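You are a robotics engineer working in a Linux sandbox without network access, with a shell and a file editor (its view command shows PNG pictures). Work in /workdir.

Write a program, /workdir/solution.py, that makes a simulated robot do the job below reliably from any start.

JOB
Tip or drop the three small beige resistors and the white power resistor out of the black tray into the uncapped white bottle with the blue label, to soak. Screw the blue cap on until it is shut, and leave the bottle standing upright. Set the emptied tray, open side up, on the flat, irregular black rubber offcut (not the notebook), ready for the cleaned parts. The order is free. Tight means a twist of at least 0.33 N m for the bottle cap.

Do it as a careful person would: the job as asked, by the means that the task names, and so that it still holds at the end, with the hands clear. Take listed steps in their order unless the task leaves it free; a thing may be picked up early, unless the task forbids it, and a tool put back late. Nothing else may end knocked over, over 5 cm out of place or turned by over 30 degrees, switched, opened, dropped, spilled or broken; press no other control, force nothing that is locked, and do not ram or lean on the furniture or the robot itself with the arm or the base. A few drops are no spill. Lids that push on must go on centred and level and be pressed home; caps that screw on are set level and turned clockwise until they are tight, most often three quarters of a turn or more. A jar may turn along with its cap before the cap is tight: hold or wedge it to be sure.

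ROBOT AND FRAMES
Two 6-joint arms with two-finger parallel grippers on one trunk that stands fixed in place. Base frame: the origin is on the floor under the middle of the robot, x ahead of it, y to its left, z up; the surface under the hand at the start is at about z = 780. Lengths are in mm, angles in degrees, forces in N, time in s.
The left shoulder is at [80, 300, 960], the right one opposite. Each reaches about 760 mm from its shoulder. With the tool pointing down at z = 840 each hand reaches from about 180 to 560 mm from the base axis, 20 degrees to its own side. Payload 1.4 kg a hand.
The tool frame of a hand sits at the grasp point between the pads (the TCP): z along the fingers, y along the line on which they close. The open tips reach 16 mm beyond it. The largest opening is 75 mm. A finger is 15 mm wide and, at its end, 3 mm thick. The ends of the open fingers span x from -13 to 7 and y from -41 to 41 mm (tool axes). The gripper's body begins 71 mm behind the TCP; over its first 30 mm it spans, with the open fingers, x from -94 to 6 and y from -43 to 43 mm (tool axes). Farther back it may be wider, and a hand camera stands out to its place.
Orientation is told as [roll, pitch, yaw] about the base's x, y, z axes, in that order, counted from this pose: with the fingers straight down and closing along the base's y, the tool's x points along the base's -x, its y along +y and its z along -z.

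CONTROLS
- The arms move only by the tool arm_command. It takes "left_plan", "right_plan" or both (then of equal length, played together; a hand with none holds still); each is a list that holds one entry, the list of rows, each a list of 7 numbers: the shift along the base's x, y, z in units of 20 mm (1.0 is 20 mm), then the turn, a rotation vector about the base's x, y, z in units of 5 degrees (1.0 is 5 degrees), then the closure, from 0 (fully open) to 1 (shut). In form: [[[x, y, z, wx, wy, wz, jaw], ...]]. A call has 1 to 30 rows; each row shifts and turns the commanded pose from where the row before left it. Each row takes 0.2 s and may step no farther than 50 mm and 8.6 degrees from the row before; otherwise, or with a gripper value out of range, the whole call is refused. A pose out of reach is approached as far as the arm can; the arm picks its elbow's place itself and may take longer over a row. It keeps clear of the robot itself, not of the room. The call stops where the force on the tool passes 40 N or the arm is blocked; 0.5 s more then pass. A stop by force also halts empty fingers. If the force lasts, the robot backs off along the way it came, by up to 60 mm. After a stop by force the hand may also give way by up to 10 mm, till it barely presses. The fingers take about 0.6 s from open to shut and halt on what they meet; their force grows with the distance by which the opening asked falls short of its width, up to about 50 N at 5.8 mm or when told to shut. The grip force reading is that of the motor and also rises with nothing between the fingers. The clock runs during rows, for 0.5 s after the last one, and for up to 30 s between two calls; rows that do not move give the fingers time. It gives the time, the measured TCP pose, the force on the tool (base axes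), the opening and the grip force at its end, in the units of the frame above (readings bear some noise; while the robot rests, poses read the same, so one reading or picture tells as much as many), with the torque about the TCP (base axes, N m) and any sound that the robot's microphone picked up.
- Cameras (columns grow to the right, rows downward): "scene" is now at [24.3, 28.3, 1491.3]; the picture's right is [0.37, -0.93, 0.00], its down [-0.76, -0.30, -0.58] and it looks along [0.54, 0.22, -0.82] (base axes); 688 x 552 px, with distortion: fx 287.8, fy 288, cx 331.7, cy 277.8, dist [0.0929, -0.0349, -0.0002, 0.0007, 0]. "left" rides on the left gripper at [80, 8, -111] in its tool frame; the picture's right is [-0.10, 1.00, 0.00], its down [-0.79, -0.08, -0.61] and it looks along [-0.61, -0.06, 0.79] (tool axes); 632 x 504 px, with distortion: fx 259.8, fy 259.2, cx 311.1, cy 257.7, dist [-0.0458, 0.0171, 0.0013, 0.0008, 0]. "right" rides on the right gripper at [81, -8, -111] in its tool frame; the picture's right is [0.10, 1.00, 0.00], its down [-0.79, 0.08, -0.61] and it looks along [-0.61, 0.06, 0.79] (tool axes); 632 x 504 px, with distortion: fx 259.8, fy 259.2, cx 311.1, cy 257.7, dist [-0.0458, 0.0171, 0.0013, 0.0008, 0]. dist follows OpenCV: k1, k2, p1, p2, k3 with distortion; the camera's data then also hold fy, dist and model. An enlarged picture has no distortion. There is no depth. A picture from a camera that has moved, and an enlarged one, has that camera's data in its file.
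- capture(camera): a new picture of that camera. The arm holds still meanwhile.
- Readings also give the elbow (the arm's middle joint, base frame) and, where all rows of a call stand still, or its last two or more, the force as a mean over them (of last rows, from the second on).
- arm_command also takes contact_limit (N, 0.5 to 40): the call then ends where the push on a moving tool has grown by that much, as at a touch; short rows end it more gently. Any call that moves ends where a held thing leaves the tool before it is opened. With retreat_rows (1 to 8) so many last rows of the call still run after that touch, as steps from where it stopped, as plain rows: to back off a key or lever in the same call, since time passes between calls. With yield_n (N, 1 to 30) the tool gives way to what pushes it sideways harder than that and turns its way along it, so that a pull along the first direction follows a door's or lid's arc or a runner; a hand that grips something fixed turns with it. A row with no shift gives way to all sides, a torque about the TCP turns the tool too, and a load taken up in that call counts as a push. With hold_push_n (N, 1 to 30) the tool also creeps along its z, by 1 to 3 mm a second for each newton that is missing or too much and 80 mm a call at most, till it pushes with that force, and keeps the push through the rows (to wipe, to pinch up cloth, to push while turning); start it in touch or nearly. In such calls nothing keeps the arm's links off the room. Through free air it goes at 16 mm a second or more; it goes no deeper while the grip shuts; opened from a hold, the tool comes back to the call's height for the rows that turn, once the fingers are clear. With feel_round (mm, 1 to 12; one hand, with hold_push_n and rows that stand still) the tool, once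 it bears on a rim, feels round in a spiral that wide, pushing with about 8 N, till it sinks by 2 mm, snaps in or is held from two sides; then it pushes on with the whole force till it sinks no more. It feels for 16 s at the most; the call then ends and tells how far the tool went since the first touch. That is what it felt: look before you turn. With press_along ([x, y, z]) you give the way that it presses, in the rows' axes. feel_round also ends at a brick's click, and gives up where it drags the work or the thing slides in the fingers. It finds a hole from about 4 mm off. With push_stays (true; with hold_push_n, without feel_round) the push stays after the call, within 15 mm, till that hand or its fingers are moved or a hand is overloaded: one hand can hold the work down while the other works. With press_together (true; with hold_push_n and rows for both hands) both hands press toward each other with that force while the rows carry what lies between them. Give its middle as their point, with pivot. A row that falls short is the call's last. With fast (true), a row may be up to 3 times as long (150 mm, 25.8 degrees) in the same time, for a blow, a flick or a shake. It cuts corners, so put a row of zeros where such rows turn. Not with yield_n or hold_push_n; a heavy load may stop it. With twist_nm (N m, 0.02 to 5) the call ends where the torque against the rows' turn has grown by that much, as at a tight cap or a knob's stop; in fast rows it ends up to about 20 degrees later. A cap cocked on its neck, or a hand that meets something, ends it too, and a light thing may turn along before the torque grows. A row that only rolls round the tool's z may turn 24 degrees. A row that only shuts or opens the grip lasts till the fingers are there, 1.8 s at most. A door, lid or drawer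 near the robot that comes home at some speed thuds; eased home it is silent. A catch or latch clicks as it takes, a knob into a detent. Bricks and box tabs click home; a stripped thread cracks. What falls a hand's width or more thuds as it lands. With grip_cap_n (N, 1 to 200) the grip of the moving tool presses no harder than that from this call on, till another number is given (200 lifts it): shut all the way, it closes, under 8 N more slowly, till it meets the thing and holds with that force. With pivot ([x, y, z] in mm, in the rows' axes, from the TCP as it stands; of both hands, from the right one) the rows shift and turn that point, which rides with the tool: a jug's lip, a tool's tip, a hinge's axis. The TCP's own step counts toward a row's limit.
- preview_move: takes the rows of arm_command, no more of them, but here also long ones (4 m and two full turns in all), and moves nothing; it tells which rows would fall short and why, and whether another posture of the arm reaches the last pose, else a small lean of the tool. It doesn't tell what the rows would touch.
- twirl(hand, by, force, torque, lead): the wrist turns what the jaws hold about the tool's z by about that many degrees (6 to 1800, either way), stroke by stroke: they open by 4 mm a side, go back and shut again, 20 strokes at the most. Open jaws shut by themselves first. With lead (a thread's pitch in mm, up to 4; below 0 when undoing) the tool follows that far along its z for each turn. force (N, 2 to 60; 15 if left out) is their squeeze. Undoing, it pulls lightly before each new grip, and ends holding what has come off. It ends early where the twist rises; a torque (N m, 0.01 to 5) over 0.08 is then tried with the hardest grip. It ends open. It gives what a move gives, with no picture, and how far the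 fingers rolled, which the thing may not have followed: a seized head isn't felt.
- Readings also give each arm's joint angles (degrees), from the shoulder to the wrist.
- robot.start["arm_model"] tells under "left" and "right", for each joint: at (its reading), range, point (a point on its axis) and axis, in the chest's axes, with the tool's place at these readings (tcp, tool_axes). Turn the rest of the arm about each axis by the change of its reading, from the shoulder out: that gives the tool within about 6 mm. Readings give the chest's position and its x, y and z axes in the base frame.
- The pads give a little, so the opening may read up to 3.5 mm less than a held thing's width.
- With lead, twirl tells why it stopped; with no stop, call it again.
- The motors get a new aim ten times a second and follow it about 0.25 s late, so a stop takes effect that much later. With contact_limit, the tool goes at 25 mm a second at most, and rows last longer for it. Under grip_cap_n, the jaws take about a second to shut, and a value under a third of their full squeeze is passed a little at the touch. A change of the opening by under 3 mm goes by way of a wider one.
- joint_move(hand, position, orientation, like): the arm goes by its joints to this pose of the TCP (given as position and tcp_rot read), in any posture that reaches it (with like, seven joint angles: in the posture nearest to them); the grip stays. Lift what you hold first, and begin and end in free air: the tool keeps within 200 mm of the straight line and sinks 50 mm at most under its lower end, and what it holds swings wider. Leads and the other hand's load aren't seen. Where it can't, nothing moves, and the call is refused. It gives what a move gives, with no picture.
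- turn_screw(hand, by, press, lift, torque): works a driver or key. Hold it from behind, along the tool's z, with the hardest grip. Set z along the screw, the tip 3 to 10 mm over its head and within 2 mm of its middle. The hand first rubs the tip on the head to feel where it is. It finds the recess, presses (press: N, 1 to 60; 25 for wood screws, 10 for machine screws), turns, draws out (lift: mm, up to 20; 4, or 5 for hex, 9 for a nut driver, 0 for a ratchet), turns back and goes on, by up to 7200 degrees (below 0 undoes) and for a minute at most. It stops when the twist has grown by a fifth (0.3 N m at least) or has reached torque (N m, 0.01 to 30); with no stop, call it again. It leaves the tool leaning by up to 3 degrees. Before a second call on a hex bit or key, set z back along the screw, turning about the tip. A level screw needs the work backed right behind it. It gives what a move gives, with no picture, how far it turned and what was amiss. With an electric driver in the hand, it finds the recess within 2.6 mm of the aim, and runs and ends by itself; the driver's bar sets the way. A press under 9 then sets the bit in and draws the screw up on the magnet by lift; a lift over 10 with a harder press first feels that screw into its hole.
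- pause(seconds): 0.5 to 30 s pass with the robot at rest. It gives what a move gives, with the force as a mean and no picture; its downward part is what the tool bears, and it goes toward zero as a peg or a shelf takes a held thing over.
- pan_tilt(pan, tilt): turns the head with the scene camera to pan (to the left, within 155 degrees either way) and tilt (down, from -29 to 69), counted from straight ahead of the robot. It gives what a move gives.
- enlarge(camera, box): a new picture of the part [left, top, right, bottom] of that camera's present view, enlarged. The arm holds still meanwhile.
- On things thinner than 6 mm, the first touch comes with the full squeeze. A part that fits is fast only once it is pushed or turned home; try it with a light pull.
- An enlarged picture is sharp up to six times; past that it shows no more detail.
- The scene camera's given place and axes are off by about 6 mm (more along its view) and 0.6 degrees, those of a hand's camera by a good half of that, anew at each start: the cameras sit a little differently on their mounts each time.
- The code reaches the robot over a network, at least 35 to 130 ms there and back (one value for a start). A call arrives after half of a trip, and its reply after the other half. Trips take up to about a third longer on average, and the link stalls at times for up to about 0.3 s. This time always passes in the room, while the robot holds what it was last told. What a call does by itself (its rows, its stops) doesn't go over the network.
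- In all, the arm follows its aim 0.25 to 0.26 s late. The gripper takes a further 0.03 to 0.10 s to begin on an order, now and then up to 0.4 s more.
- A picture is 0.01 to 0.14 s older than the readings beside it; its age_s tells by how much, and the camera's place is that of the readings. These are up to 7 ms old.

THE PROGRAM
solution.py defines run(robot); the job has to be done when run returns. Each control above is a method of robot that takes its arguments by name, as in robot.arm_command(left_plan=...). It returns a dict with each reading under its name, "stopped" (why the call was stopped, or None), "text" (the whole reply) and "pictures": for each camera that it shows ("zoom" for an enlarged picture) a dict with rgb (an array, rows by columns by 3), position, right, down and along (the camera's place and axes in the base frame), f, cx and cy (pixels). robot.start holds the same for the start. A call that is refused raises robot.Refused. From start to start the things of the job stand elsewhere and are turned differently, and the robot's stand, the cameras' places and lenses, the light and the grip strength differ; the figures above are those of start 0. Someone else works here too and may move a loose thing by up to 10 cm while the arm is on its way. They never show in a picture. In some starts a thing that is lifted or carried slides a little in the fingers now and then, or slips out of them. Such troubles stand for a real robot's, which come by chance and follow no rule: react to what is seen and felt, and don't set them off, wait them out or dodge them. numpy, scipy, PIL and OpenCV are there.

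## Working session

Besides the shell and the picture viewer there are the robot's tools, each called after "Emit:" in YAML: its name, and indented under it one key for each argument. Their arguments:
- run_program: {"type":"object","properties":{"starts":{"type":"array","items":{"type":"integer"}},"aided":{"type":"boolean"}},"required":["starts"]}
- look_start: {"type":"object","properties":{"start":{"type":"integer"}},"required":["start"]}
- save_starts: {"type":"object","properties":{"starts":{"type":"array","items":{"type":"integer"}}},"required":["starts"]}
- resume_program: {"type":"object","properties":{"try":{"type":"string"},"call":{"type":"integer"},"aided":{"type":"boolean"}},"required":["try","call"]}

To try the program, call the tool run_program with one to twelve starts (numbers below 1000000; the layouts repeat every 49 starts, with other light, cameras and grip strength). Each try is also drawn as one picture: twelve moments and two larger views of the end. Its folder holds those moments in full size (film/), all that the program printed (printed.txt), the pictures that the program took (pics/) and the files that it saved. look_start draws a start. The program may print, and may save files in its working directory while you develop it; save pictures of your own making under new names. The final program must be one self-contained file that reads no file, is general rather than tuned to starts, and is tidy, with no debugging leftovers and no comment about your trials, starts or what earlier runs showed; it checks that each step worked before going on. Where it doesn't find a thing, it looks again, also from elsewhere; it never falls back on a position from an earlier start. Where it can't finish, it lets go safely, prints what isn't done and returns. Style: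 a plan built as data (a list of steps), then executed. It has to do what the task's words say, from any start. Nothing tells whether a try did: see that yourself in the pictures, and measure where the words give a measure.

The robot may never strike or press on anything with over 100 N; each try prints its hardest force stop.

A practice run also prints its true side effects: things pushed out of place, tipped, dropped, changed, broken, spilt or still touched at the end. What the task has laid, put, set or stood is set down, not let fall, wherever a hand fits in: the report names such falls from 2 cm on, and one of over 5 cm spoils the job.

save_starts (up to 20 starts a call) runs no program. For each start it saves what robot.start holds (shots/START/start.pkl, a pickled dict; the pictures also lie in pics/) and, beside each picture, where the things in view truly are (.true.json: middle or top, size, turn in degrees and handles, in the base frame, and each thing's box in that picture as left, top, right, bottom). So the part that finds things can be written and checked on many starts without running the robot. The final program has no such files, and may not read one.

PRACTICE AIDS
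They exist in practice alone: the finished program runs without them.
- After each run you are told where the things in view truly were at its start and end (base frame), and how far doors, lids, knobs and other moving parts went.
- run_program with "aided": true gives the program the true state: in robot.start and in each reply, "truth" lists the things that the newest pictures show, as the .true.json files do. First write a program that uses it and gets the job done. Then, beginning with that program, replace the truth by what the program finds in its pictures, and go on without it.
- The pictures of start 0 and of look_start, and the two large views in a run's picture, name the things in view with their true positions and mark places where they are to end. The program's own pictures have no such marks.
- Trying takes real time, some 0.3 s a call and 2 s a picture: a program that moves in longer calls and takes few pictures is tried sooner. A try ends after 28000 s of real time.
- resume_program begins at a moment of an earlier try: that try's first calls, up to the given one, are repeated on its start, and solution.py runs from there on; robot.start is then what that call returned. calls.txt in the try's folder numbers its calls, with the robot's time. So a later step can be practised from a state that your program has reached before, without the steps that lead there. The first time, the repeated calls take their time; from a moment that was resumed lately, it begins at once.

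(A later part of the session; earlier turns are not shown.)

View /workdir/v/a.png

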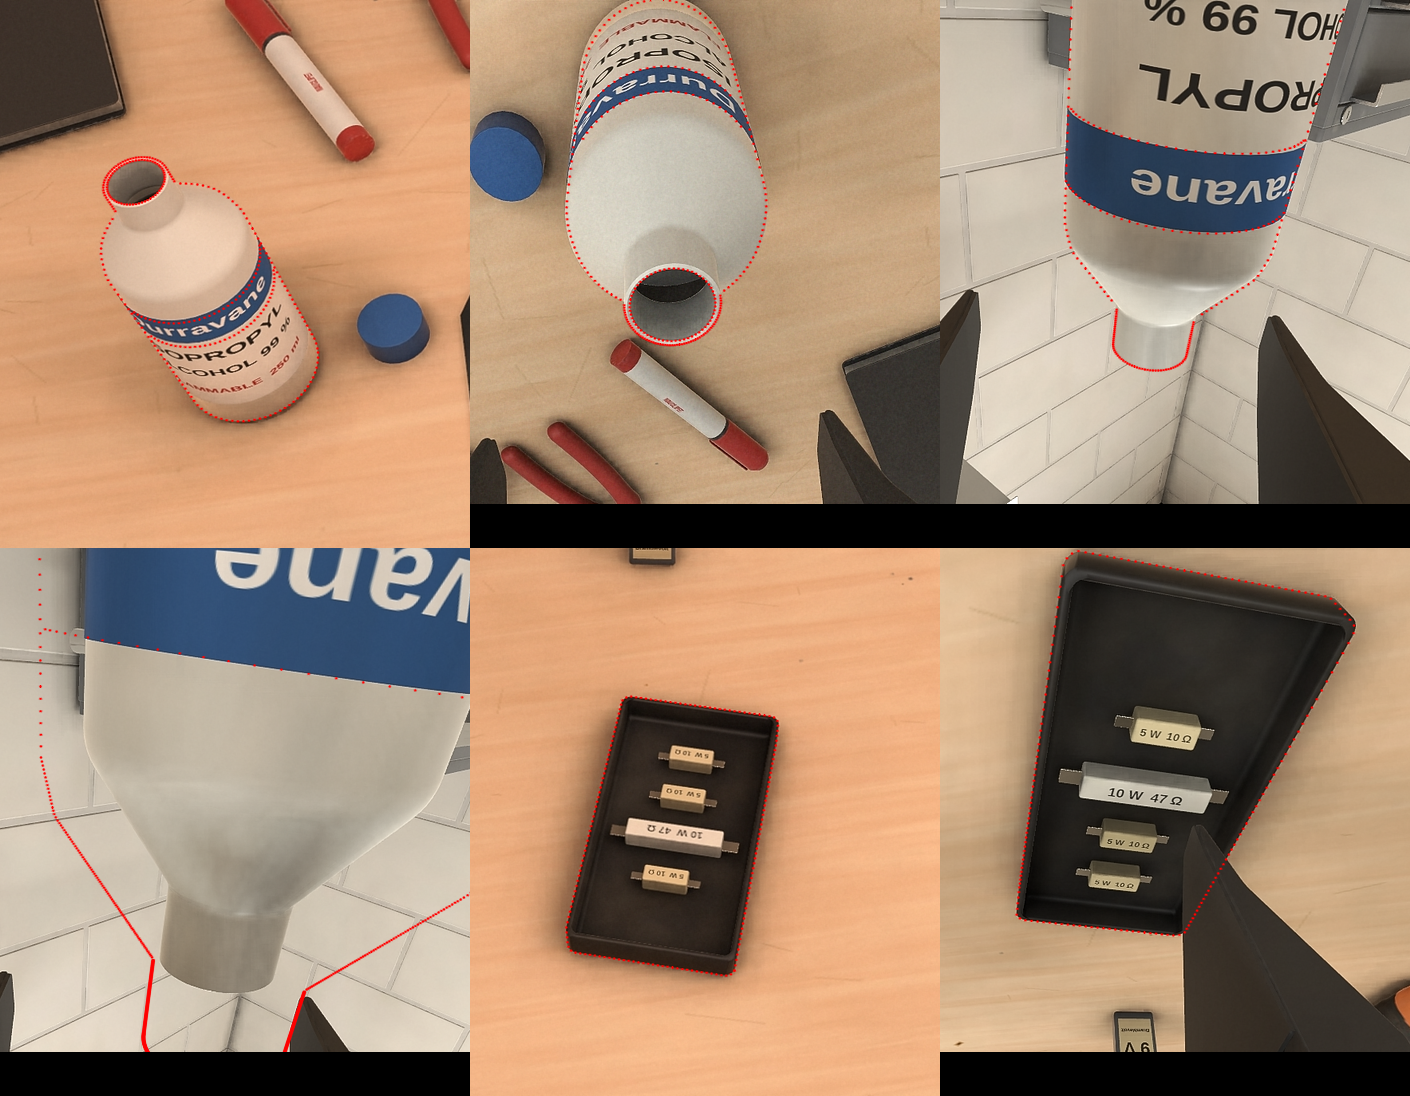

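```bash
cd /workdir && ls -la . src runs && cat src/10_geometry.py
```

```text
.:
total 560
drwxr-xr-x  9 agent agent   4096 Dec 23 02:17 .
drwxr-xr-x 22 root  root    4096 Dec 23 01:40 ..
-rw-r--r--  1 agent agent 471135 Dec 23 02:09 fixes.pkl
-rw-r--r--  1 agent agent    827 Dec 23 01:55 kin0.py
-rw-r--r--  1 agent agent   1604 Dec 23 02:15 lv.py
-rw-r--r--  1 agent agent    855 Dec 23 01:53 mont.py
drwxr-xr-x  3 agent agent   4096 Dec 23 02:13 old
drwxr-xr-x  2 agent agent   4096 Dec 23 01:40 pics
drwxr-xr-x 10 agent agent   4096 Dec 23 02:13 runs
drwxr-xr-x 41 agent agent   4096 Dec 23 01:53 shots
-rw-r--r--  1 agent agent  30311 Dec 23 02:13 solution.py
drwxr-xr-x  2 agent agent   4096 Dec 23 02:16 src
drwxr-xr-x  3 agent agent   4096 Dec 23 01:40 start0
-rw-r--r--  1 agent agent    800 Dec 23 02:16 t1.py
-rw-r--r--  1 agent agent   1278 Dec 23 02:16 t2.py
-rw-r--r--  1 agent agent   1834 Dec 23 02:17 t3.py
-rw-r--r--  1 agent agent    340 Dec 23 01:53 tr.py
drwxr-xr-x  2 agent agent   4096 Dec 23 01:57 v

runs:
total 40
drwxr-xr-x 10 agent agent 4096 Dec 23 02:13 .
drwxr-xr-x  9 agent agent 4096 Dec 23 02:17 ..
drwxr-xr-x  4 agent agent 4096 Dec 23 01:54 003_start0
drwxr-xr-x  4 agent agent 4096 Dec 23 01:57 004_start0
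drwxr-xr-x  4 agent agent 4096 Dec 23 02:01 005_start4
drwxr-xr-x  4 agent agent 4096 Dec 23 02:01 005_start5
drwxr-xr-x  4 agent agent 4096 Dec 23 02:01 005_start6
drwxr-xr-x  4 agent agent 4096 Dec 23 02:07 006_start6
drwxr-xr-x  4 agent agent 4096 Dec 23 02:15 007_start0
drwxr-xr-x  4 agent agent 4096 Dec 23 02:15 007_start16

src:
total 56
drwxr-xr-x 2 agent agent  4096 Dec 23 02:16 .
drwxr-xr-x 9 agent agent  4096 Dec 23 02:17 ..
-rw-r--r-- 1 agent agent  7863 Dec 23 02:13 10_geometry.py
-rw-r--r-- 1 agent agent 11312 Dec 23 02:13 20_bench.py
-rw-r--r-- 1 agent agent  8645 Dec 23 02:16 30_shapes.py
-rw-r--r-- 1 agent agent  7149 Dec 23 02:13 40_arm.py
-rw-r--r-- 1 agent agent  1444 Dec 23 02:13 dev.py
-rw-r--r-- 1 agent agent  2543 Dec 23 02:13 x5.py
import copy
from collections import namedtuple

import cv2
import numpy as np
from scipy.optimize import least_squares
from scipy.spatial.transform import Rotation

BENCH_Z = 780.0
UP = np.array([0.0, 0.0, 1.0])
SIDE = {"left": 1.0, "right": -1.0}


class Failed(Exception):
    """A step did not work; the message tells what was seen or felt."""


# ---------------------------------------------------------------- geometry

def unit(v):
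    v = np.asarray(v, float)
    return v / np.maximum(np.linalg.norm(v, axis=-1, keepdims=True), 1e-9)


def turn(rotvec):
    return Rotation.from_rotvec(np.asarray(rotvec, float), degrees=True).as_matrix()


def about(axis, degrees):
    return turn(np.multiply.outer(degrees, np.eye(3)[axis]))


def turn_between(a, b):
    return Rotation.from_matrix(b @ np.swapaxes(a, -1, -2)).as_rotvec(degrees=True)


def bearing(v):
    return float(np.degrees(np.arctan2(v[1], v[0])))


def toward(degrees):
    return about(2, degrees)[..., 0]


def wrap(degrees, period=360.0):
    return (degrees + period / 2) % period - period / 2


def angle_between(a, b):
    return float(np.degrees(np.arccos(np.clip(unit(a) @ unit(b), -1, 1))))


def apart(a, b):
    """Distance along the bench."""
    return np.linalg.norm(np.asarray(a)[..., :2] - np.asarray(b)[..., :2], axis=-1)


class Pose:
    """A place p and axes R (as columns); poses chain with @."""

    def __init__(self, p, R=None):
        self.p = np.array(p, float)
        self.R = np.eye(3) if R is None else R

    def __matmul__(self, other):
        return Pose(self.p + self.R @ other.p, self.R @ other.R)

    def inverse(self):
        return Pose(-self.p @ self.R, self.R.T)

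    def at(self, points):
        return self.p + np.asarray(points, float) @ self.R.T

    def local(self, points):
        return (np.asarray(points, float) - self.p) @ self.R

    def moved(self, shift, rotvec=(0, 0, 0)):
        return Pose(self.p + shift, turn(rotvec) @ self.R)

    def raised(self, height):
        return Pose(self.p + height * UP, self.R)

    def way_to(self, other):
        return np.r_[other.p - self.p, turn_between(self.R, other.R)]

    def part_way(self, other, share):
        way = share * self.way_to(other)
        return self.moved(way[:3], way[3:])

    @property
    def yaw(self):
        return bearing(self.R[:, 0])


TOOL_DOWN = np.diag([-1.0, 1.0, -1.0])


def tool(heading, lean=0.0):
    """Tool axes with the jaws closing across the heading and the fingers raised toward it by lean."""
    return about(2, heading) @ about(1, -lean) @ TOOL_DOWN


# ---------------------------------------------------------------- arm kinematics

JOINT_RANGE = np.array([[-148, 173], [-88, 118], [22, 175], [-88, 88], [2, 178], [-118, 118]], float)
UPPER_ARM, FOREARM, WRIST_LINK = 264.0, np.array([245.0, 0.0, 60.0]), 74.0
WRIST_TO_TCP = np.array([44.0, 0.0, 166.3])
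Links = namedtuple("Links", "shoulder elbow pitch wrist p R")


def arm_base(hand):
    return np.array([60.0, 300.0 * SIDE[hand], 960.0])


def links_at(hand, q):
    """Places of the joints and the pose of the tool for one or many sets of six joint angles."""
    q, side = np.asarray(q, float), SIDE[hand]
    swing = about(2, -side * q[..., 0])
    shoulder = arm_base(hand) + 20.0 * swing[..., 0]
    upper = swing @ about(1, q[..., 1])
    elbow = shoulder + UPPER_ARM * upper[..., 2]
    fore = upper @ about(1, q[..., 2] - 90)
    pitch = elbow + fore @ FOREARM
    link = fore @ about(1, q[..., 3])
    wrist = pitch + WRIST_LINK * link[..., 0]
    R = link @ about(2, side * (q[..., 4] - 90)) @ about(1, 90) @ about(2, -side * q[..., 5])
    return Links(shoulder, elbow, pitch, wrist, wrist + R @ WRIST_TO_TCP, R)


def pose_at(hand, q):
    return Pose(*links_at(hand, q)[-2:])


def joints_for(hand, pose):
    """Joint angles for a pose of the tool; beyond the arm's length the elbow comes out straight."""
    R, side, fore = pose.R, SIDE[hand], np.linalg.norm(FOREARM)
    wrist = pose.at(-WRIST_TO_TCP) - arm_base(hand)
    swing = np.arctan2(wrist[1], wrist[0])
    out = np.array([np.cos(swing), np.sin(swing), 0.0])
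    yaw = np.arcsin(np.clip(R[:, 2] @ [-out[1], out[0], 0.0], -1, 1))
    dip = np.arctan2(-R[2, 2], R[:, 2] @ out)
    far, high = wrist @ out - 20.0 - WRIST_LINK * np.cos(dip), wrist[2] + WRIST_LINK * np.sin(dip)
    bend = np.arccos(np.clip((far ** 2 + high ** 2 - UPPER_ARM ** 2 - fore ** 2) / (2 * UPPER_ARM * fore), -1, 1))
    lift = np.arctan2(far, high) - np.arctan2(fore * np.sin(bend), UPPER_ARM + fore * np.cos(bend))
    elbow = bend + np.arctan2(FOREARM[2], FOREARM[0])
    under = -np.sin(dip) * out - np.cos(dip) * UP
    roll = np.arctan2(under @ R[:, 1], under @ R[:, 0])
    return np.degrees([-side * swing, lift, elbow, dip - lift - elbow + np.pi / 2, np.pi / 2 + side * yaw, side * roll])


def joint_slack(q):
    return float(min((q - JOINT_RANGE[:, 0]).min(), (JOINT_RANGE[:, 1] - q).min()))


class ArmErrors:
    """How an arm's true pose differs from its reading, learnt from poses measured with its camera."""

    # Joint zeros, shift and tilt of the base, shift and tilt of the tool, sag of three joints.
    SPREAD = np.array([1, 1, 1, 4, 4, 4] + [15] * 3 + [0.6] * 2 + [3] * 3 + [0.4] * 2 + [0.3] * 3)
    USUAL = np.array([0] * 16 + [0.3] * 3)

    def __init__(self, hand):
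        self.hand = hand
        self.values = self.USUAL.copy()
        self.samples = []
        self.rest = np.zeros(6)

    def joint_errors(self, q, values):
        links = links_at(self.hand, q)
        elbow, pitch, wrist = (apart(at, arm_base(self.hand)) for at in links[1:4])
        levers = np.stack([wrist / 400, (wrist - elbow) / 250, (wrist - pitch) / WRIST_LINK], -1)
        errors = np.zeros_like(q) + values[:6]
        errors[..., 1:4] += values[16:] * levers
        return errors

    @staticmethod
    def ends(values):
        middle, tilt = np.array([450.0, 0.0, BENCH_Z]), turn([*values[9:11], 0])
        return Pose(middle - tilt @ middle + values[6:9], tilt), Pose(values[11:14], turn([*values[14:16], 0]))

    def modelled(self, q, values):
        links = links_at(self.hand, q + self.joint_errors(q, values))
        base, tip = self.ends(values)
        return base.at(links.p + links.R @ tip.p), base.R @ links.R @ tip.R

    def local_rest(self, q):
        """What the model left unexplained at the latest sample; it fades with the change of posture."""
        if not self.samples:
            return self.rest
        return self.rest * np.exp(-np.sum(((q - self.samples[-1][0]) / [40, 40, 60, 60, 40, 150]) ** 2))

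    def true(self, reading):
        q = joints_for(self.hand, reading)
        rest = self.local_rest(q)
        return Pose(*self.modelled(q, self.values)).moved(rest[:3], rest[3:])

    def joints(self, pose, rounds=2):
        """The joint readings at which the tool truly has this pose."""
        base, tip = self.ends(self.values)
        rest, errors = np.zeros(6), self.values[:6]
        for left in range(rounds, -1, -1):
            q = joints_for(self.hand, base.inverse() @ pose.moved(-rest[:3], -rest[3:]) @ tip.inverse()) - errors
            if left:
                rest, errors = self.local_rest(q), self.joint_errors(q, self.values)
        return q

    def learn(self, reading, pose):
        self.samples = self.samples[-39:] + [(joints_for(self.hand, reading), pose.p, pose.R)]
        q, p, R = (np.array(column) for column in zip(*self.samples))

        def misfit(u):
            place, axes = self.modelled(q, self.USUAL + u * self.SPREAD)
            return np.r_[(place - p).ravel() / 1.2, turn_between(R, axes).ravel() / 0.3, u]

        fit = least_squares(misfit, (self.values - self.USUAL) / self.SPREAD, max_nfev=4)
        self.values = self.USUAL + fit.x * self.SPREAD
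        self.rest = Pose(*self.modelled(q[-1], self.values)).way_to(pose)
```

```bash
cd /workdir && cat src/20_bench.py src/30_shapes.py
```

```text
# ---------------------------------------------------------------- pictures

def blur(image, sigma):
    return cv2.GaussianBlur(image.astype(np.float32), (0, 0), sigma)


def disc(radius):
    return cv2.getStructuringElement(cv2.MORPH_ELLIPSE, (2 * radius + 1,) * 2)


def morph(mask, how, radius):
    return cv2.morphologyEx(mask.astype(np.uint8), how, disc(radius)).astype(bool)


def blobs(mask, least, most=np.inf):
    """The [row, column] cells of each connected part whose area is within the limits."""
    count, labels, stats, _ = cv2.connectedComponentsWithStats(mask.astype(np.uint8))
    return [np.argwhere(labels == k) for k in range(1, count) if least <= stats[k, cv2.CC_STAT_AREA] <= most]


def hull_mask(shape, points):
    """The filled convex hull of [column, row] points."""
    mask = np.zeros(shape[:2], np.uint8)
    cv2.fillConvexPoly(mask, cv2.convexHull(np.rint(np.clip(points, -9999, 9999)).astype(np.int32)), 1)
    return mask.astype(bool)


def pick(image, pixels):
    pixels = np.asarray(pixels, np.float32)
    return cv2.remap(image, pixels[..., 0], pixels[..., 1], cv2.INTER_LINEAR)


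def level_grid(low, shape, z, step=1.0):
    x, y = np.meshgrid(low[0] + step * np.arange(shape[0]), low[1] + step * np.arange(shape[1]), indexing="ij")
    return np.stack([x, y, np.full(x.shape, float(z))], -1)


class View:
    """A picture with its camera. `covered` marks where the camera's own fingers may hide things."""

    def __init__(self, picture):
        self.rgb = np.ascontiguousarray(picture["rgb"])
        axes = np.array([picture["right"], picture["down"], picture["along"]], float).T
        self.pose = Pose(picture["position"], Rotation.from_matrix(axes).as_matrix())
        self.focal = np.array([picture["f"], picture.get("fy", picture["f"])], float)
        self.centre = np.array([picture["cx"], picture["cy"]], float)
        self.dist = np.array(picture.get("dist", np.zeros(5)), float)
        self.size = np.array(self.rgb.shape[1::-1])
        self.covered = np.zeros(self.rgb.shape[:2], np.uint8)

    def placed(self, pose):
        other = copy.copy(self)
        other.pose = pose
        return other

    def project(self, points):
        c = self.pose.local(points)
        depth = np.maximum(c[..., 2], 1.0)
        x, y = c[..., 0] / depth, c[..., 1] / depth
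        k1, k2, p1, p2, k3 = self.dist
        r2 = np.minimum(x * x + y * y, 2.6)
        gain = 1 + r2 * (k1 + r2 * (k2 + r2 * k3))
        bent = np.stack([x * gain + 2 * p1 * x * y + p2 * (r2 + 2 * x * x),
                         y * gain + p1 * (r2 + 2 * y * y) + 2 * p2 * x * y], -1)
        return bent * self.focal + self.centre

    def rays(self, pixels):
        pixels = np.asarray(pixels, float)
        flat = ((pixels - self.centre) / self.focal).reshape(-1, 1, 2)
        xy = cv2.undistortPoints(flat, np.eye(3), self.dist).reshape(pixels.shape)
        return unit(np.concatenate([xy, np.ones_like(xy[..., :1])], -1) @ self.pose.R.T)

    def on_level(self, pixels, z):
        rays = self.rays(pixels)
        return self.pose.p + rays * ((z - self.pose.p[2]) / np.minimum(rays[..., 2:], -0.02))

    def sees(self, points):
        points = np.asarray(points, float)
        pixels = self.project(points)
        inside = (self.pose.local(points)[..., 2] > 20) & ((pixels >= 2) & (pixels <= self.size - 3)).all(-1)
        at = np.clip(pixels, 0, self.size - 1).astype(int)
        return inside & (self.covered[at[..., 1], at[..., 0]] == 0)

    def sample(self, points, image=None):
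        return pick(self.rgb if image is None else image, self.project(points))

    def pixels_per_mm(self, point):
        return self.focal[0] / max(self.pose.local(point)[2], 20.0)


# ---------------------------------------------------------------- the bench as a map

def wood_colour(rgb, valid):
    colours = rgb[valid].astype(np.float32)[::7]
    likely = colours[(colours[:, 0] > 120) & (colours[:, 0] > 1.12 * colours[:, 2])]
    return np.median(likely, 0) if len(likely) > 50 else np.float32([235, 195, 160])


def wood_mask(rgb, valid):
    off = np.log((blur(rgb, 1.0) + 4) / (wood_colour(rgb, valid) + 4))
    return valid & (off[..., 1] > -0.45) & (abs(np.diff(off, axis=-1)) < [0.13, 0.11]).all(-1)


def grain_of(rgb, wood, smooth):
    """The wood's grain at even contrast, and where it is known."""
    known = morph(wood, cv2.MORPH_ERODE, 3).astype(np.float32)

    def mean(image, sigma):
        return blur(image, sigma) / (blur(known, sigma) + 1e-4)

    tone = np.log(rgb[..., 1:].sum(-1, dtype=np.float32) + 8) * known
    detail = (mean(tone, smooth) - mean(tone, 4.0)) * known
    detail = (detail - mean(detail, 4.0)) * known
    return np.clip(detail / (mean(abs(detail), 12.0) + 1e-3), -3, 3) * known, known


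def slide_jacobian(view, points):
    """How the spots seen at these bench points slide when the camera shifts and turns."""
    rays = points - view.pose.p
    motion = np.concatenate([np.broadcast_to(np.eye(3), (len(rays), 3, 3)),
                             np.radians(np.cross(np.eye(3), rays[:, None])).transpose(0, 2, 1)], 2)
    return motion[:, :2] - (rays[:, :2] / rays[:, 2:])[..., None] * motion[:, 2:]


class Bench:
    """The bench from above, a cell per mm. Its grain tells where a hand's camera truly is."""

    LOW, SHAPE = np.array([0, -850]), (950, 1550)

    def __init__(self, views):
        self.wood = np.zeros(self.SHAPE, bool)
        self.dark = np.zeros(self.SHAPE, bool)
        total, count = np.zeros((2, *self.SHAPE), np.float32)
        for view in views:
            corners = view.on_level(view.size * [[0, 0], [1, 0], [0, 1], [1, 1]], BENCH_Z)
            first, last = self.cells(corners.min(0)), self.cells(corners.max(0))
            if (last - first).min() < 20:
                continue
            part = np.s_[first[0]:last[0], first[1]:last[1]]
            grid = level_grid(self.LOW + first, last - first, BENCH_Z)
            rgb, valid = view.sample(grid), view.sees(grid)
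            wood = wood_mask(rgb, valid)
            grain, known = grain_of(rgb, wood, 1.0)
            self.wood[part][valid] = wood[valid]
            self.dark[part][valid] = (rgb.max(-1) < 0.42 * wood_colour(rgb, valid).max())[valid]
            total[part] += grain
            count[part] += known
        self.grain, self.known = total / np.maximum(count, 1), np.minimum(count, 1)
        bare = blobs(morph(self.wood, cv2.MORPH_OPEN, 4), 20000)
        if not bare:
            raise Failed("no bench top is in view")
        self.top = hull_mask(self.SHAPE, max(bare, key=len)[:, ::-1])

    def cells(self, points):
        return np.clip(np.rint(np.asarray(points)[..., :2] - self.LOW), 0, np.array(self.SHAPE) - 1).astype(int)

    def read(self, layer, points):
        at = self.cells(points)
        return layer[at[..., 0], at[..., 1]]

    def patch(self, points):
        """The cells within the convex hull of these points."""
        return hull_mask(self.SHAPE, (np.asarray(points)[:, :2] - self.LOW)[:, ::-1])

    def window(self, layer, low, shape):
        at = np.asarray(low[:2]) - self.LOW
        return cv2.warpAffine(layer, np.float32([[1, 0, -at[1]], [0, 1, -at[0]]]), (shape[1], shape[0]))

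    @staticmethod
    def grain_in(view, grid):
        rays = grid - view.pose.p
        far = np.linalg.norm(rays, axis=-1)
        valid = view.sees(grid) & (far < 520) & (-rays[..., 2] > 0.33 * far)
        rgb = view.sample(grid, cv2.GaussianBlur(view.rgb, (0, 0), 0.6))
        return grain_of(rgb, wood_mask(rgb, valid), 0.8)

    def rough_fix(self, view, grid, reach):
        """Seeks patches of grain in the map and takes the camera pose that most of them agree on."""
        half = 24
        grain, known = self.grain_in(view, grid)
        mapped = self.window(self.grain, grid[0, 0] - reach, np.array(grid.shape[:2]) + 2 * reach)
        spots, scores = [], []
        for i in range(half, grid.shape[0] - half, 30):
            for j in range(half, grid.shape[1] - half, 30):
                patch = np.s_[i - half:i + half, j - half:j + half]
                if known[patch].mean() > 0.5:
                    around = mapped[i - half:i + half + 2 * reach, j - half:j + half + 2 * reach]
                    score = cv2.matchTemplate(around, grain[patch], cv2.TM_CCORR) / max((grain[patch] ** 2).sum(), 500)
                    if score.max() > 0.25:
                        spots.append(grid[i, j])
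                        scores.append(score)
        if len(spots) < 6:
            return None
        peaks = np.array([np.unravel_index(score.argmax(), score.shape) for score in scores]) - reach
        slides = slide_jacobian(view, np.array(spots))
        draws = np.random.default_rng(0).integers(len(spots), size=(1500, 4))
        a, b = slides[draws].reshape(-1, 8, 6), peaks[draws].reshape(-1, 8, 1)
        prior = np.diag(np.repeat([8.0, 2.0], 3) ** -2)
        guesses = np.linalg.solve(a.transpose(0, 2, 1) @ a + prior, a.transpose(0, 2, 1) @ b)[..., 0]
        at = np.clip(np.rint(np.einsum("nij,gj->gni", slides, guesses)).astype(int) + reach, 0, 2 * reach)
        lenient = np.array([cv2.dilate(score, disc(1)) for score in scores]).clip(0) ** 2
        best = guesses[lenient[np.arange(len(spots)), at[..., 0], at[..., 1]].sum(1).argmax()]
        return view.placed(view.pose.moved(best[:3], best[3:]))

    def fine_fix(self, view, grid):
        """Lays all the grain in view onto the map; gives the view so placed and how well it matches."""
        mapped, has = (self.window(layer, grid[0, 0], grid.shape) for layer in (self.grain, self.known))
        layers = np.dstack([mapped, *np.gradient(mapped), has])
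        for _ in range(4):
            grain, known = self.grain_in(view, grid)
            at = 2 * np.argwhere((known * has)[::2, ::2] > 0)
            if len(at) < 2000:
                return view, 0.0
            at = at[::len(at) // 15000 + 1]
            seen, slides = grain[at[:, 0], at[:, 1]], slide_jacobian(view, grid[at[:, 0], at[:, 1]])
            change = np.zeros(6)
            for _ in range(8):
                got = pick(layers, (at + slides @ change)[None, :, ::-1])[0]
                slope = np.einsum("ni,nij->nj", got[:, 1:3], slides) * (got[:, 3:] > 0.99)
                change += 1.4 * np.linalg.solve(slope.T @ slope + np.eye(6), slope.T @ (seen - got[:, 0]))
            view = view.placed(view.pose.moved(change[:3], change[3:]))
            if abs(slides @ change).max() < 1.0:
                break
        return view, float(seen @ got[:, 0] / (np.linalg.norm(seen) * np.linalg.norm(got[:, 0]) + 1e-6))

    def fix(self, view, reach, swings):
        """The view at its true pose, or None where its grain isn't found in the map."""
        ahead = view.pose.R @ unit([0, -0.35, 1])
        middle = view.pose.p + ahead * min(300, (BENCH_Z - view.pose.p[2]) / min(ahead[2], -0.1))
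        grid = level_grid(np.rint(middle) - 230, (460, 460), BENCH_Z)
        for swing in swings:
            rough = self.rough_fix(view.placed(view.pose.moved(0, swing)), grid, reach)
            if rough is not None:
                fine, match = self.fine_fix(rough, grid)
                note("   match", round(match, 2), swing)
                if match > 0.4:
                    return fine
        return None


# ---------------------------------------------------------------- shapes and their outlines

Edges = namedtuple("Edges", "points tangents inward colour")
Fit = namedtuple("Fit", "pose support")
DARK, BRIGHT, BLUE, ANY = (-0.58, -0.58, -0.58), (0.58, 0.58, 0.58), (-1.0, 0.0, 0.8), (0.0, 0.0, 0.0)


def ring(radius, z, count=72):
    return toward(np.arange(count) * 360 / count) * radius + z * UP


def rounded_box(half_x, half_y, z, corner):
    arc = ring(corner, z, 12) @ about(2, 15).T
    return arc + np.sign(arc) * [half_x - 0.966 * corner, half_y - 0.966 * corner, 0]


def flatten(points, corners, eye):
    """The points as an eye that looks at a solid sees them, in mm at the solid's distance."""
    sight = corners.mean(0) - eye
    right = unit(np.cross(sight, [0.3, 0.2, 0.9]))
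    rays = points - eye
    rays = rays * (sight @ sight) / (rays @ sight)[:, None]
    return (rays @ np.array([right, np.cross(unit(sight), right)]).T).astype(np.float32)


def silhouette(corners, eye, spacing, colour):
    """Evenly spaced samples of the outline of a convex solid."""
    loop = corners[cv2.convexHull(flatten(corners, corners, eye), returnPoints=False)[:, 0]]
    sides, flat = np.roll(loop, -1, 0) - loop, flatten(loop, corners, eye)
    lengths = np.linalg.norm(np.roll(flat, -1, 0) - flat, axis=1)
    at = np.interp(np.arange(0.01, lengths.sum() - 0.01, spacing), np.r_[0, np.cumsum(lengths)], np.arange(len(loop) + 1))
    side = at.astype(int)
    points = loop[side] + sides[side] * (at - side)[:, None]
    return Edges(points, unit(sides[side]), unit(corners.mean(0) - points), np.tile(colour, (len(at), 1)))


def circle_edges(radius, z, count, colour, inward=None):
    points = ring(radius, z, count)
    outward = unit(points * [1, 1, 0])
    inward = -outward if inward is None else np.tile(inward, (count, 1))
    return Edges(points, np.cross(UP, outward), inward, np.tile(colour, (count, 1)))


def within(points, corners, eye, margin=0.0):
    """Which points lie inside the outline of a convex solid, as the eye sees them."""
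    hull = cv2.convexHull(flatten(corners, corners, eye))
    return np.array([cv2.pointPolygonTest(hull, at, True) > -margin for at in flatten(points, corners, eye).tolist()])


def only(edges, chosen):
    return Edges(*(column[chosen] for column in edges))


def joined(parts):
    return Edges(*(np.vstack(columns) for columns in zip(*parts)))


class Solid:
    """A convex thing; its origin is the middle of its foot unless told otherwise."""

    def __init__(self, name, corners, spacing, colour):
        self.name, self.corners, self.spacing, self.colour = name, np.vstack(corners), spacing, colour

    def edges(self, eye):
        return silhouette(self.corners, eye, self.spacing, self.colour)


class Resistor(Solid):
    """A square ceramic body along x with a flat tab at each end; the origin is its middle."""

    def __init__(self, name, body, side, length):
        self.body, self.side, self.length = body, side, length
        ends = [rounded_box(side / 2 - inset, side / 2 - inset, sign * (body / 2 - 0.6 + inset), 0.8)
                for sign in (-1, 1) for inset in (0, 0.6)]
        super().__init__(name, [end[:, [2, 0, 1]] for end in ends], 0.8, ANY)

    def edges(self, eye):
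        edges = super().edges(eye)
        on_end = abs(edges.points[:, 0]) > self.body / 2 - 0.7
        return only(edges, ~(on_end & (abs(edges.points[:, 1:]).min(1) < 2.0)))


class Bottle:
    name = "bottle"
    RADIUS, HEIGHT, NECK, MOUTH, BAND = 31.0, 145.0, 13.0, 11.5, (68.0, 87.0)
    PROFILE = [(28.0, 0.0), (31.0, 3.0), (31.0, 100.0), (29.5, 106.0), (13.0, 128.0)]

    def __init__(self, capped=False):
        self.capped = capped
        self.body = np.vstack([ring(radius, z) for radius, z in self.PROFILE])
        self.neck = np.vstack([ring(self.NECK, z) for z in (self.PROFILE[-1][1], self.HEIGHT)])

    def edges(self, eye):
        body, neck = silhouette(self.body, eye, 2.5, ANY), silhouette(self.neck, eye, 1.2, ANY)
        parts = [only(body, ~within(body.points, self.neck, eye, 4.0 if self.capped else 1.0))]
        for z, inward in zip(self.BAND, (UP, -UP)):
            band = circle_edges(self.RADIUS, z, 90, BLUE, inward)
            facing = (unit(eye - band.points) * unit(band.points * [1, 1, 0])).sum(1)
            parts.append(only(band, facing > 0.15))
        if not self.capped:
            parts.append(only(neck, ~within(neck.points, self.body, eye, 0.5)))
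            if eye[2] > self.HEIGHT + 40:
                parts.append(circle_edges(self.MOUTH, self.HEIGHT, 60, DARK))
        return joined(parts)

    def gap(self, points):
        """How far points (in the bottle's frame) are from its surface, counting a cap on its neck."""
        radii, heights = np.array(self.PROFILE + [(CAP_RADIUS, 131.0), (CAP_RADIUS, self.HEIGHT + 3)]).T
        z = np.linspace(0, heights[-1], 38)
        out = np.linalg.norm(points[..., :2], axis=-1, keepdims=True) - np.interp(z, heights, radii)
        return np.hypot(out.clip(0), points[..., 2:] - z).min(-1)


CAP_RADIUS, CAP_HEIGHT = 15.5, 15.0
TRAY_HALF, TRAY_HEIGHT, TRAY_FLOOR, TRAY_WALL = np.array([75.0, 41.0]), 16.0, 4.0, 3.0
BOTTLE, CAPPED_BOTTLE = Bottle(), Bottle(capped=True)
CAP = Solid("cap", [ring(CAP_RADIUS, 0), ring(CAP_RADIUS, CAP_HEIGHT)], 1.0, BLUE)
TRAY = Solid("tray", [rounded_box(*TRAY_HALF, 0, 5), rounded_box(*TRAY_HALF, TRAY_HEIGHT, 5)], 2.5, DARK)
SMALL_RESISTOR = Resistor("small resistor", 22.0, 9.0, 34.0)
POWER_RESISTOR = Resistor("power resistor", 48.0, 10.0, 64.0)


def find_edges(view, image, edges, pose, reach):
    """Seeks each sample's edge across the outline; gives normals, found pixels and their strength."""
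    pixels, ahead, inside = (view.project(pose.at(edges.points + 0.2 * way)) for way in (0, edges.tangents, edges.inward))
    along = unit(ahead - pixels)
    normals = along[:, ::-1] * [1, -1]
    normals *= np.where((normals * (inside - pixels)).sum(1, keepdims=True) < 0, -1, 1)
    span = max(reach * view.pixels_per_mm(pose.p), 2.5)
    steps = 0.5 * np.arange(-int(2 * span) - 2, int(2 * span) + 3)
    across = pixels[:, None] + steps[:, None] * normals[:, None]
    profile = np.mean([pick(image, across + aside * along[:, None]) for aside in (-2, 0, 2)], 0)
    rise, steps = profile[:, 4:] - profile[:, :-4], steps[2:-2]
    contrast = np.where(edges.colour.any(1)[:, None], np.einsum("nsc,nc->ns", rise, edges.colour),
                        np.linalg.norm(rise, axis=-1)).clip(0)
    peak = np.pad((contrast[:, 1:-1] >= contrast[:, 2:]) & (contrast[:, 1:-1] > contrast[:, :-2]), ((0, 0), (1, 1)))
    best = (peak * np.sqrt(contrast) * np.exp(-0.5 * (steps / span) ** 2)).argmax(1).clip(1, len(steps) - 2)
    before, at, after = (contrast[np.arange(len(best)), best + k] for k in (-1, 0, 1))
    offset = steps[best] + 0.25 * np.clip((after - before) / np.maximum(2 * at - before - after, 1e-3), -2, 2)
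    return normals, pixels + normals * offset[:, None], at * peak[np.arange(len(best)), best]


def fit_outline(view, shape, guess, spread, reach, frame=None):
    """Shifts and turns a shape, by about `spread` in the axes of `frame`, till its outline lies on the picture's edges."""
    image, frame = blur(view.rgb, 0.8), np.eye(3) if frame is None else frame
    spread, state, support = np.array(spread, float), np.zeros(6), 0.0
    scale = view.pixels_per_mm(guess.p)

    def posed(u):
        return guess.moved(frame @ (u * spread)[:3], frame @ (u * spread)[3:])

    for span in np.geomspace(reach, 1.0, 6):
        pose = posed(state)
        whole = shape.edges(pose.local(view.pose.p))
        edges = only(whole, view.sees(pose.at(whole.points)))
        if len(edges.points) < max(12, 0.2 * len(whole.points)):
            return Fit(pose, 0.0)
        normals, found, strength = find_edges(view, image, edges, pose, span)
        trust = np.clip((strength - 4) / 20, 0, 1)

        def miss(u):
            return ((view.project(posed(u).at(edges.points)) - found) * normals).sum(1)

        for tolerance in np.maximum(np.array([0.8, 0.4, 0.2]) * span * scale, 0.7):
            off = miss(state)
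            slope = np.array([miss(state + 0.01 * step) - off for step in np.eye(6)]).T / 0.01
            weighted = slope.T * trust / (1 + (off / tolerance) ** 2) ** 2 / (4 + tolerance ** 2)
            state = state - np.linalg.solve(weighted @ slope + np.eye(6), weighted @ off + state)
        support = float(np.mean((strength > 7) & (abs(miss(state)) < max(1.0, 0.45 * scale))))
    fit_outline.last = edges, normals, found, strength, miss(state)  #DEV
    return Fit(posed(state), support)
```

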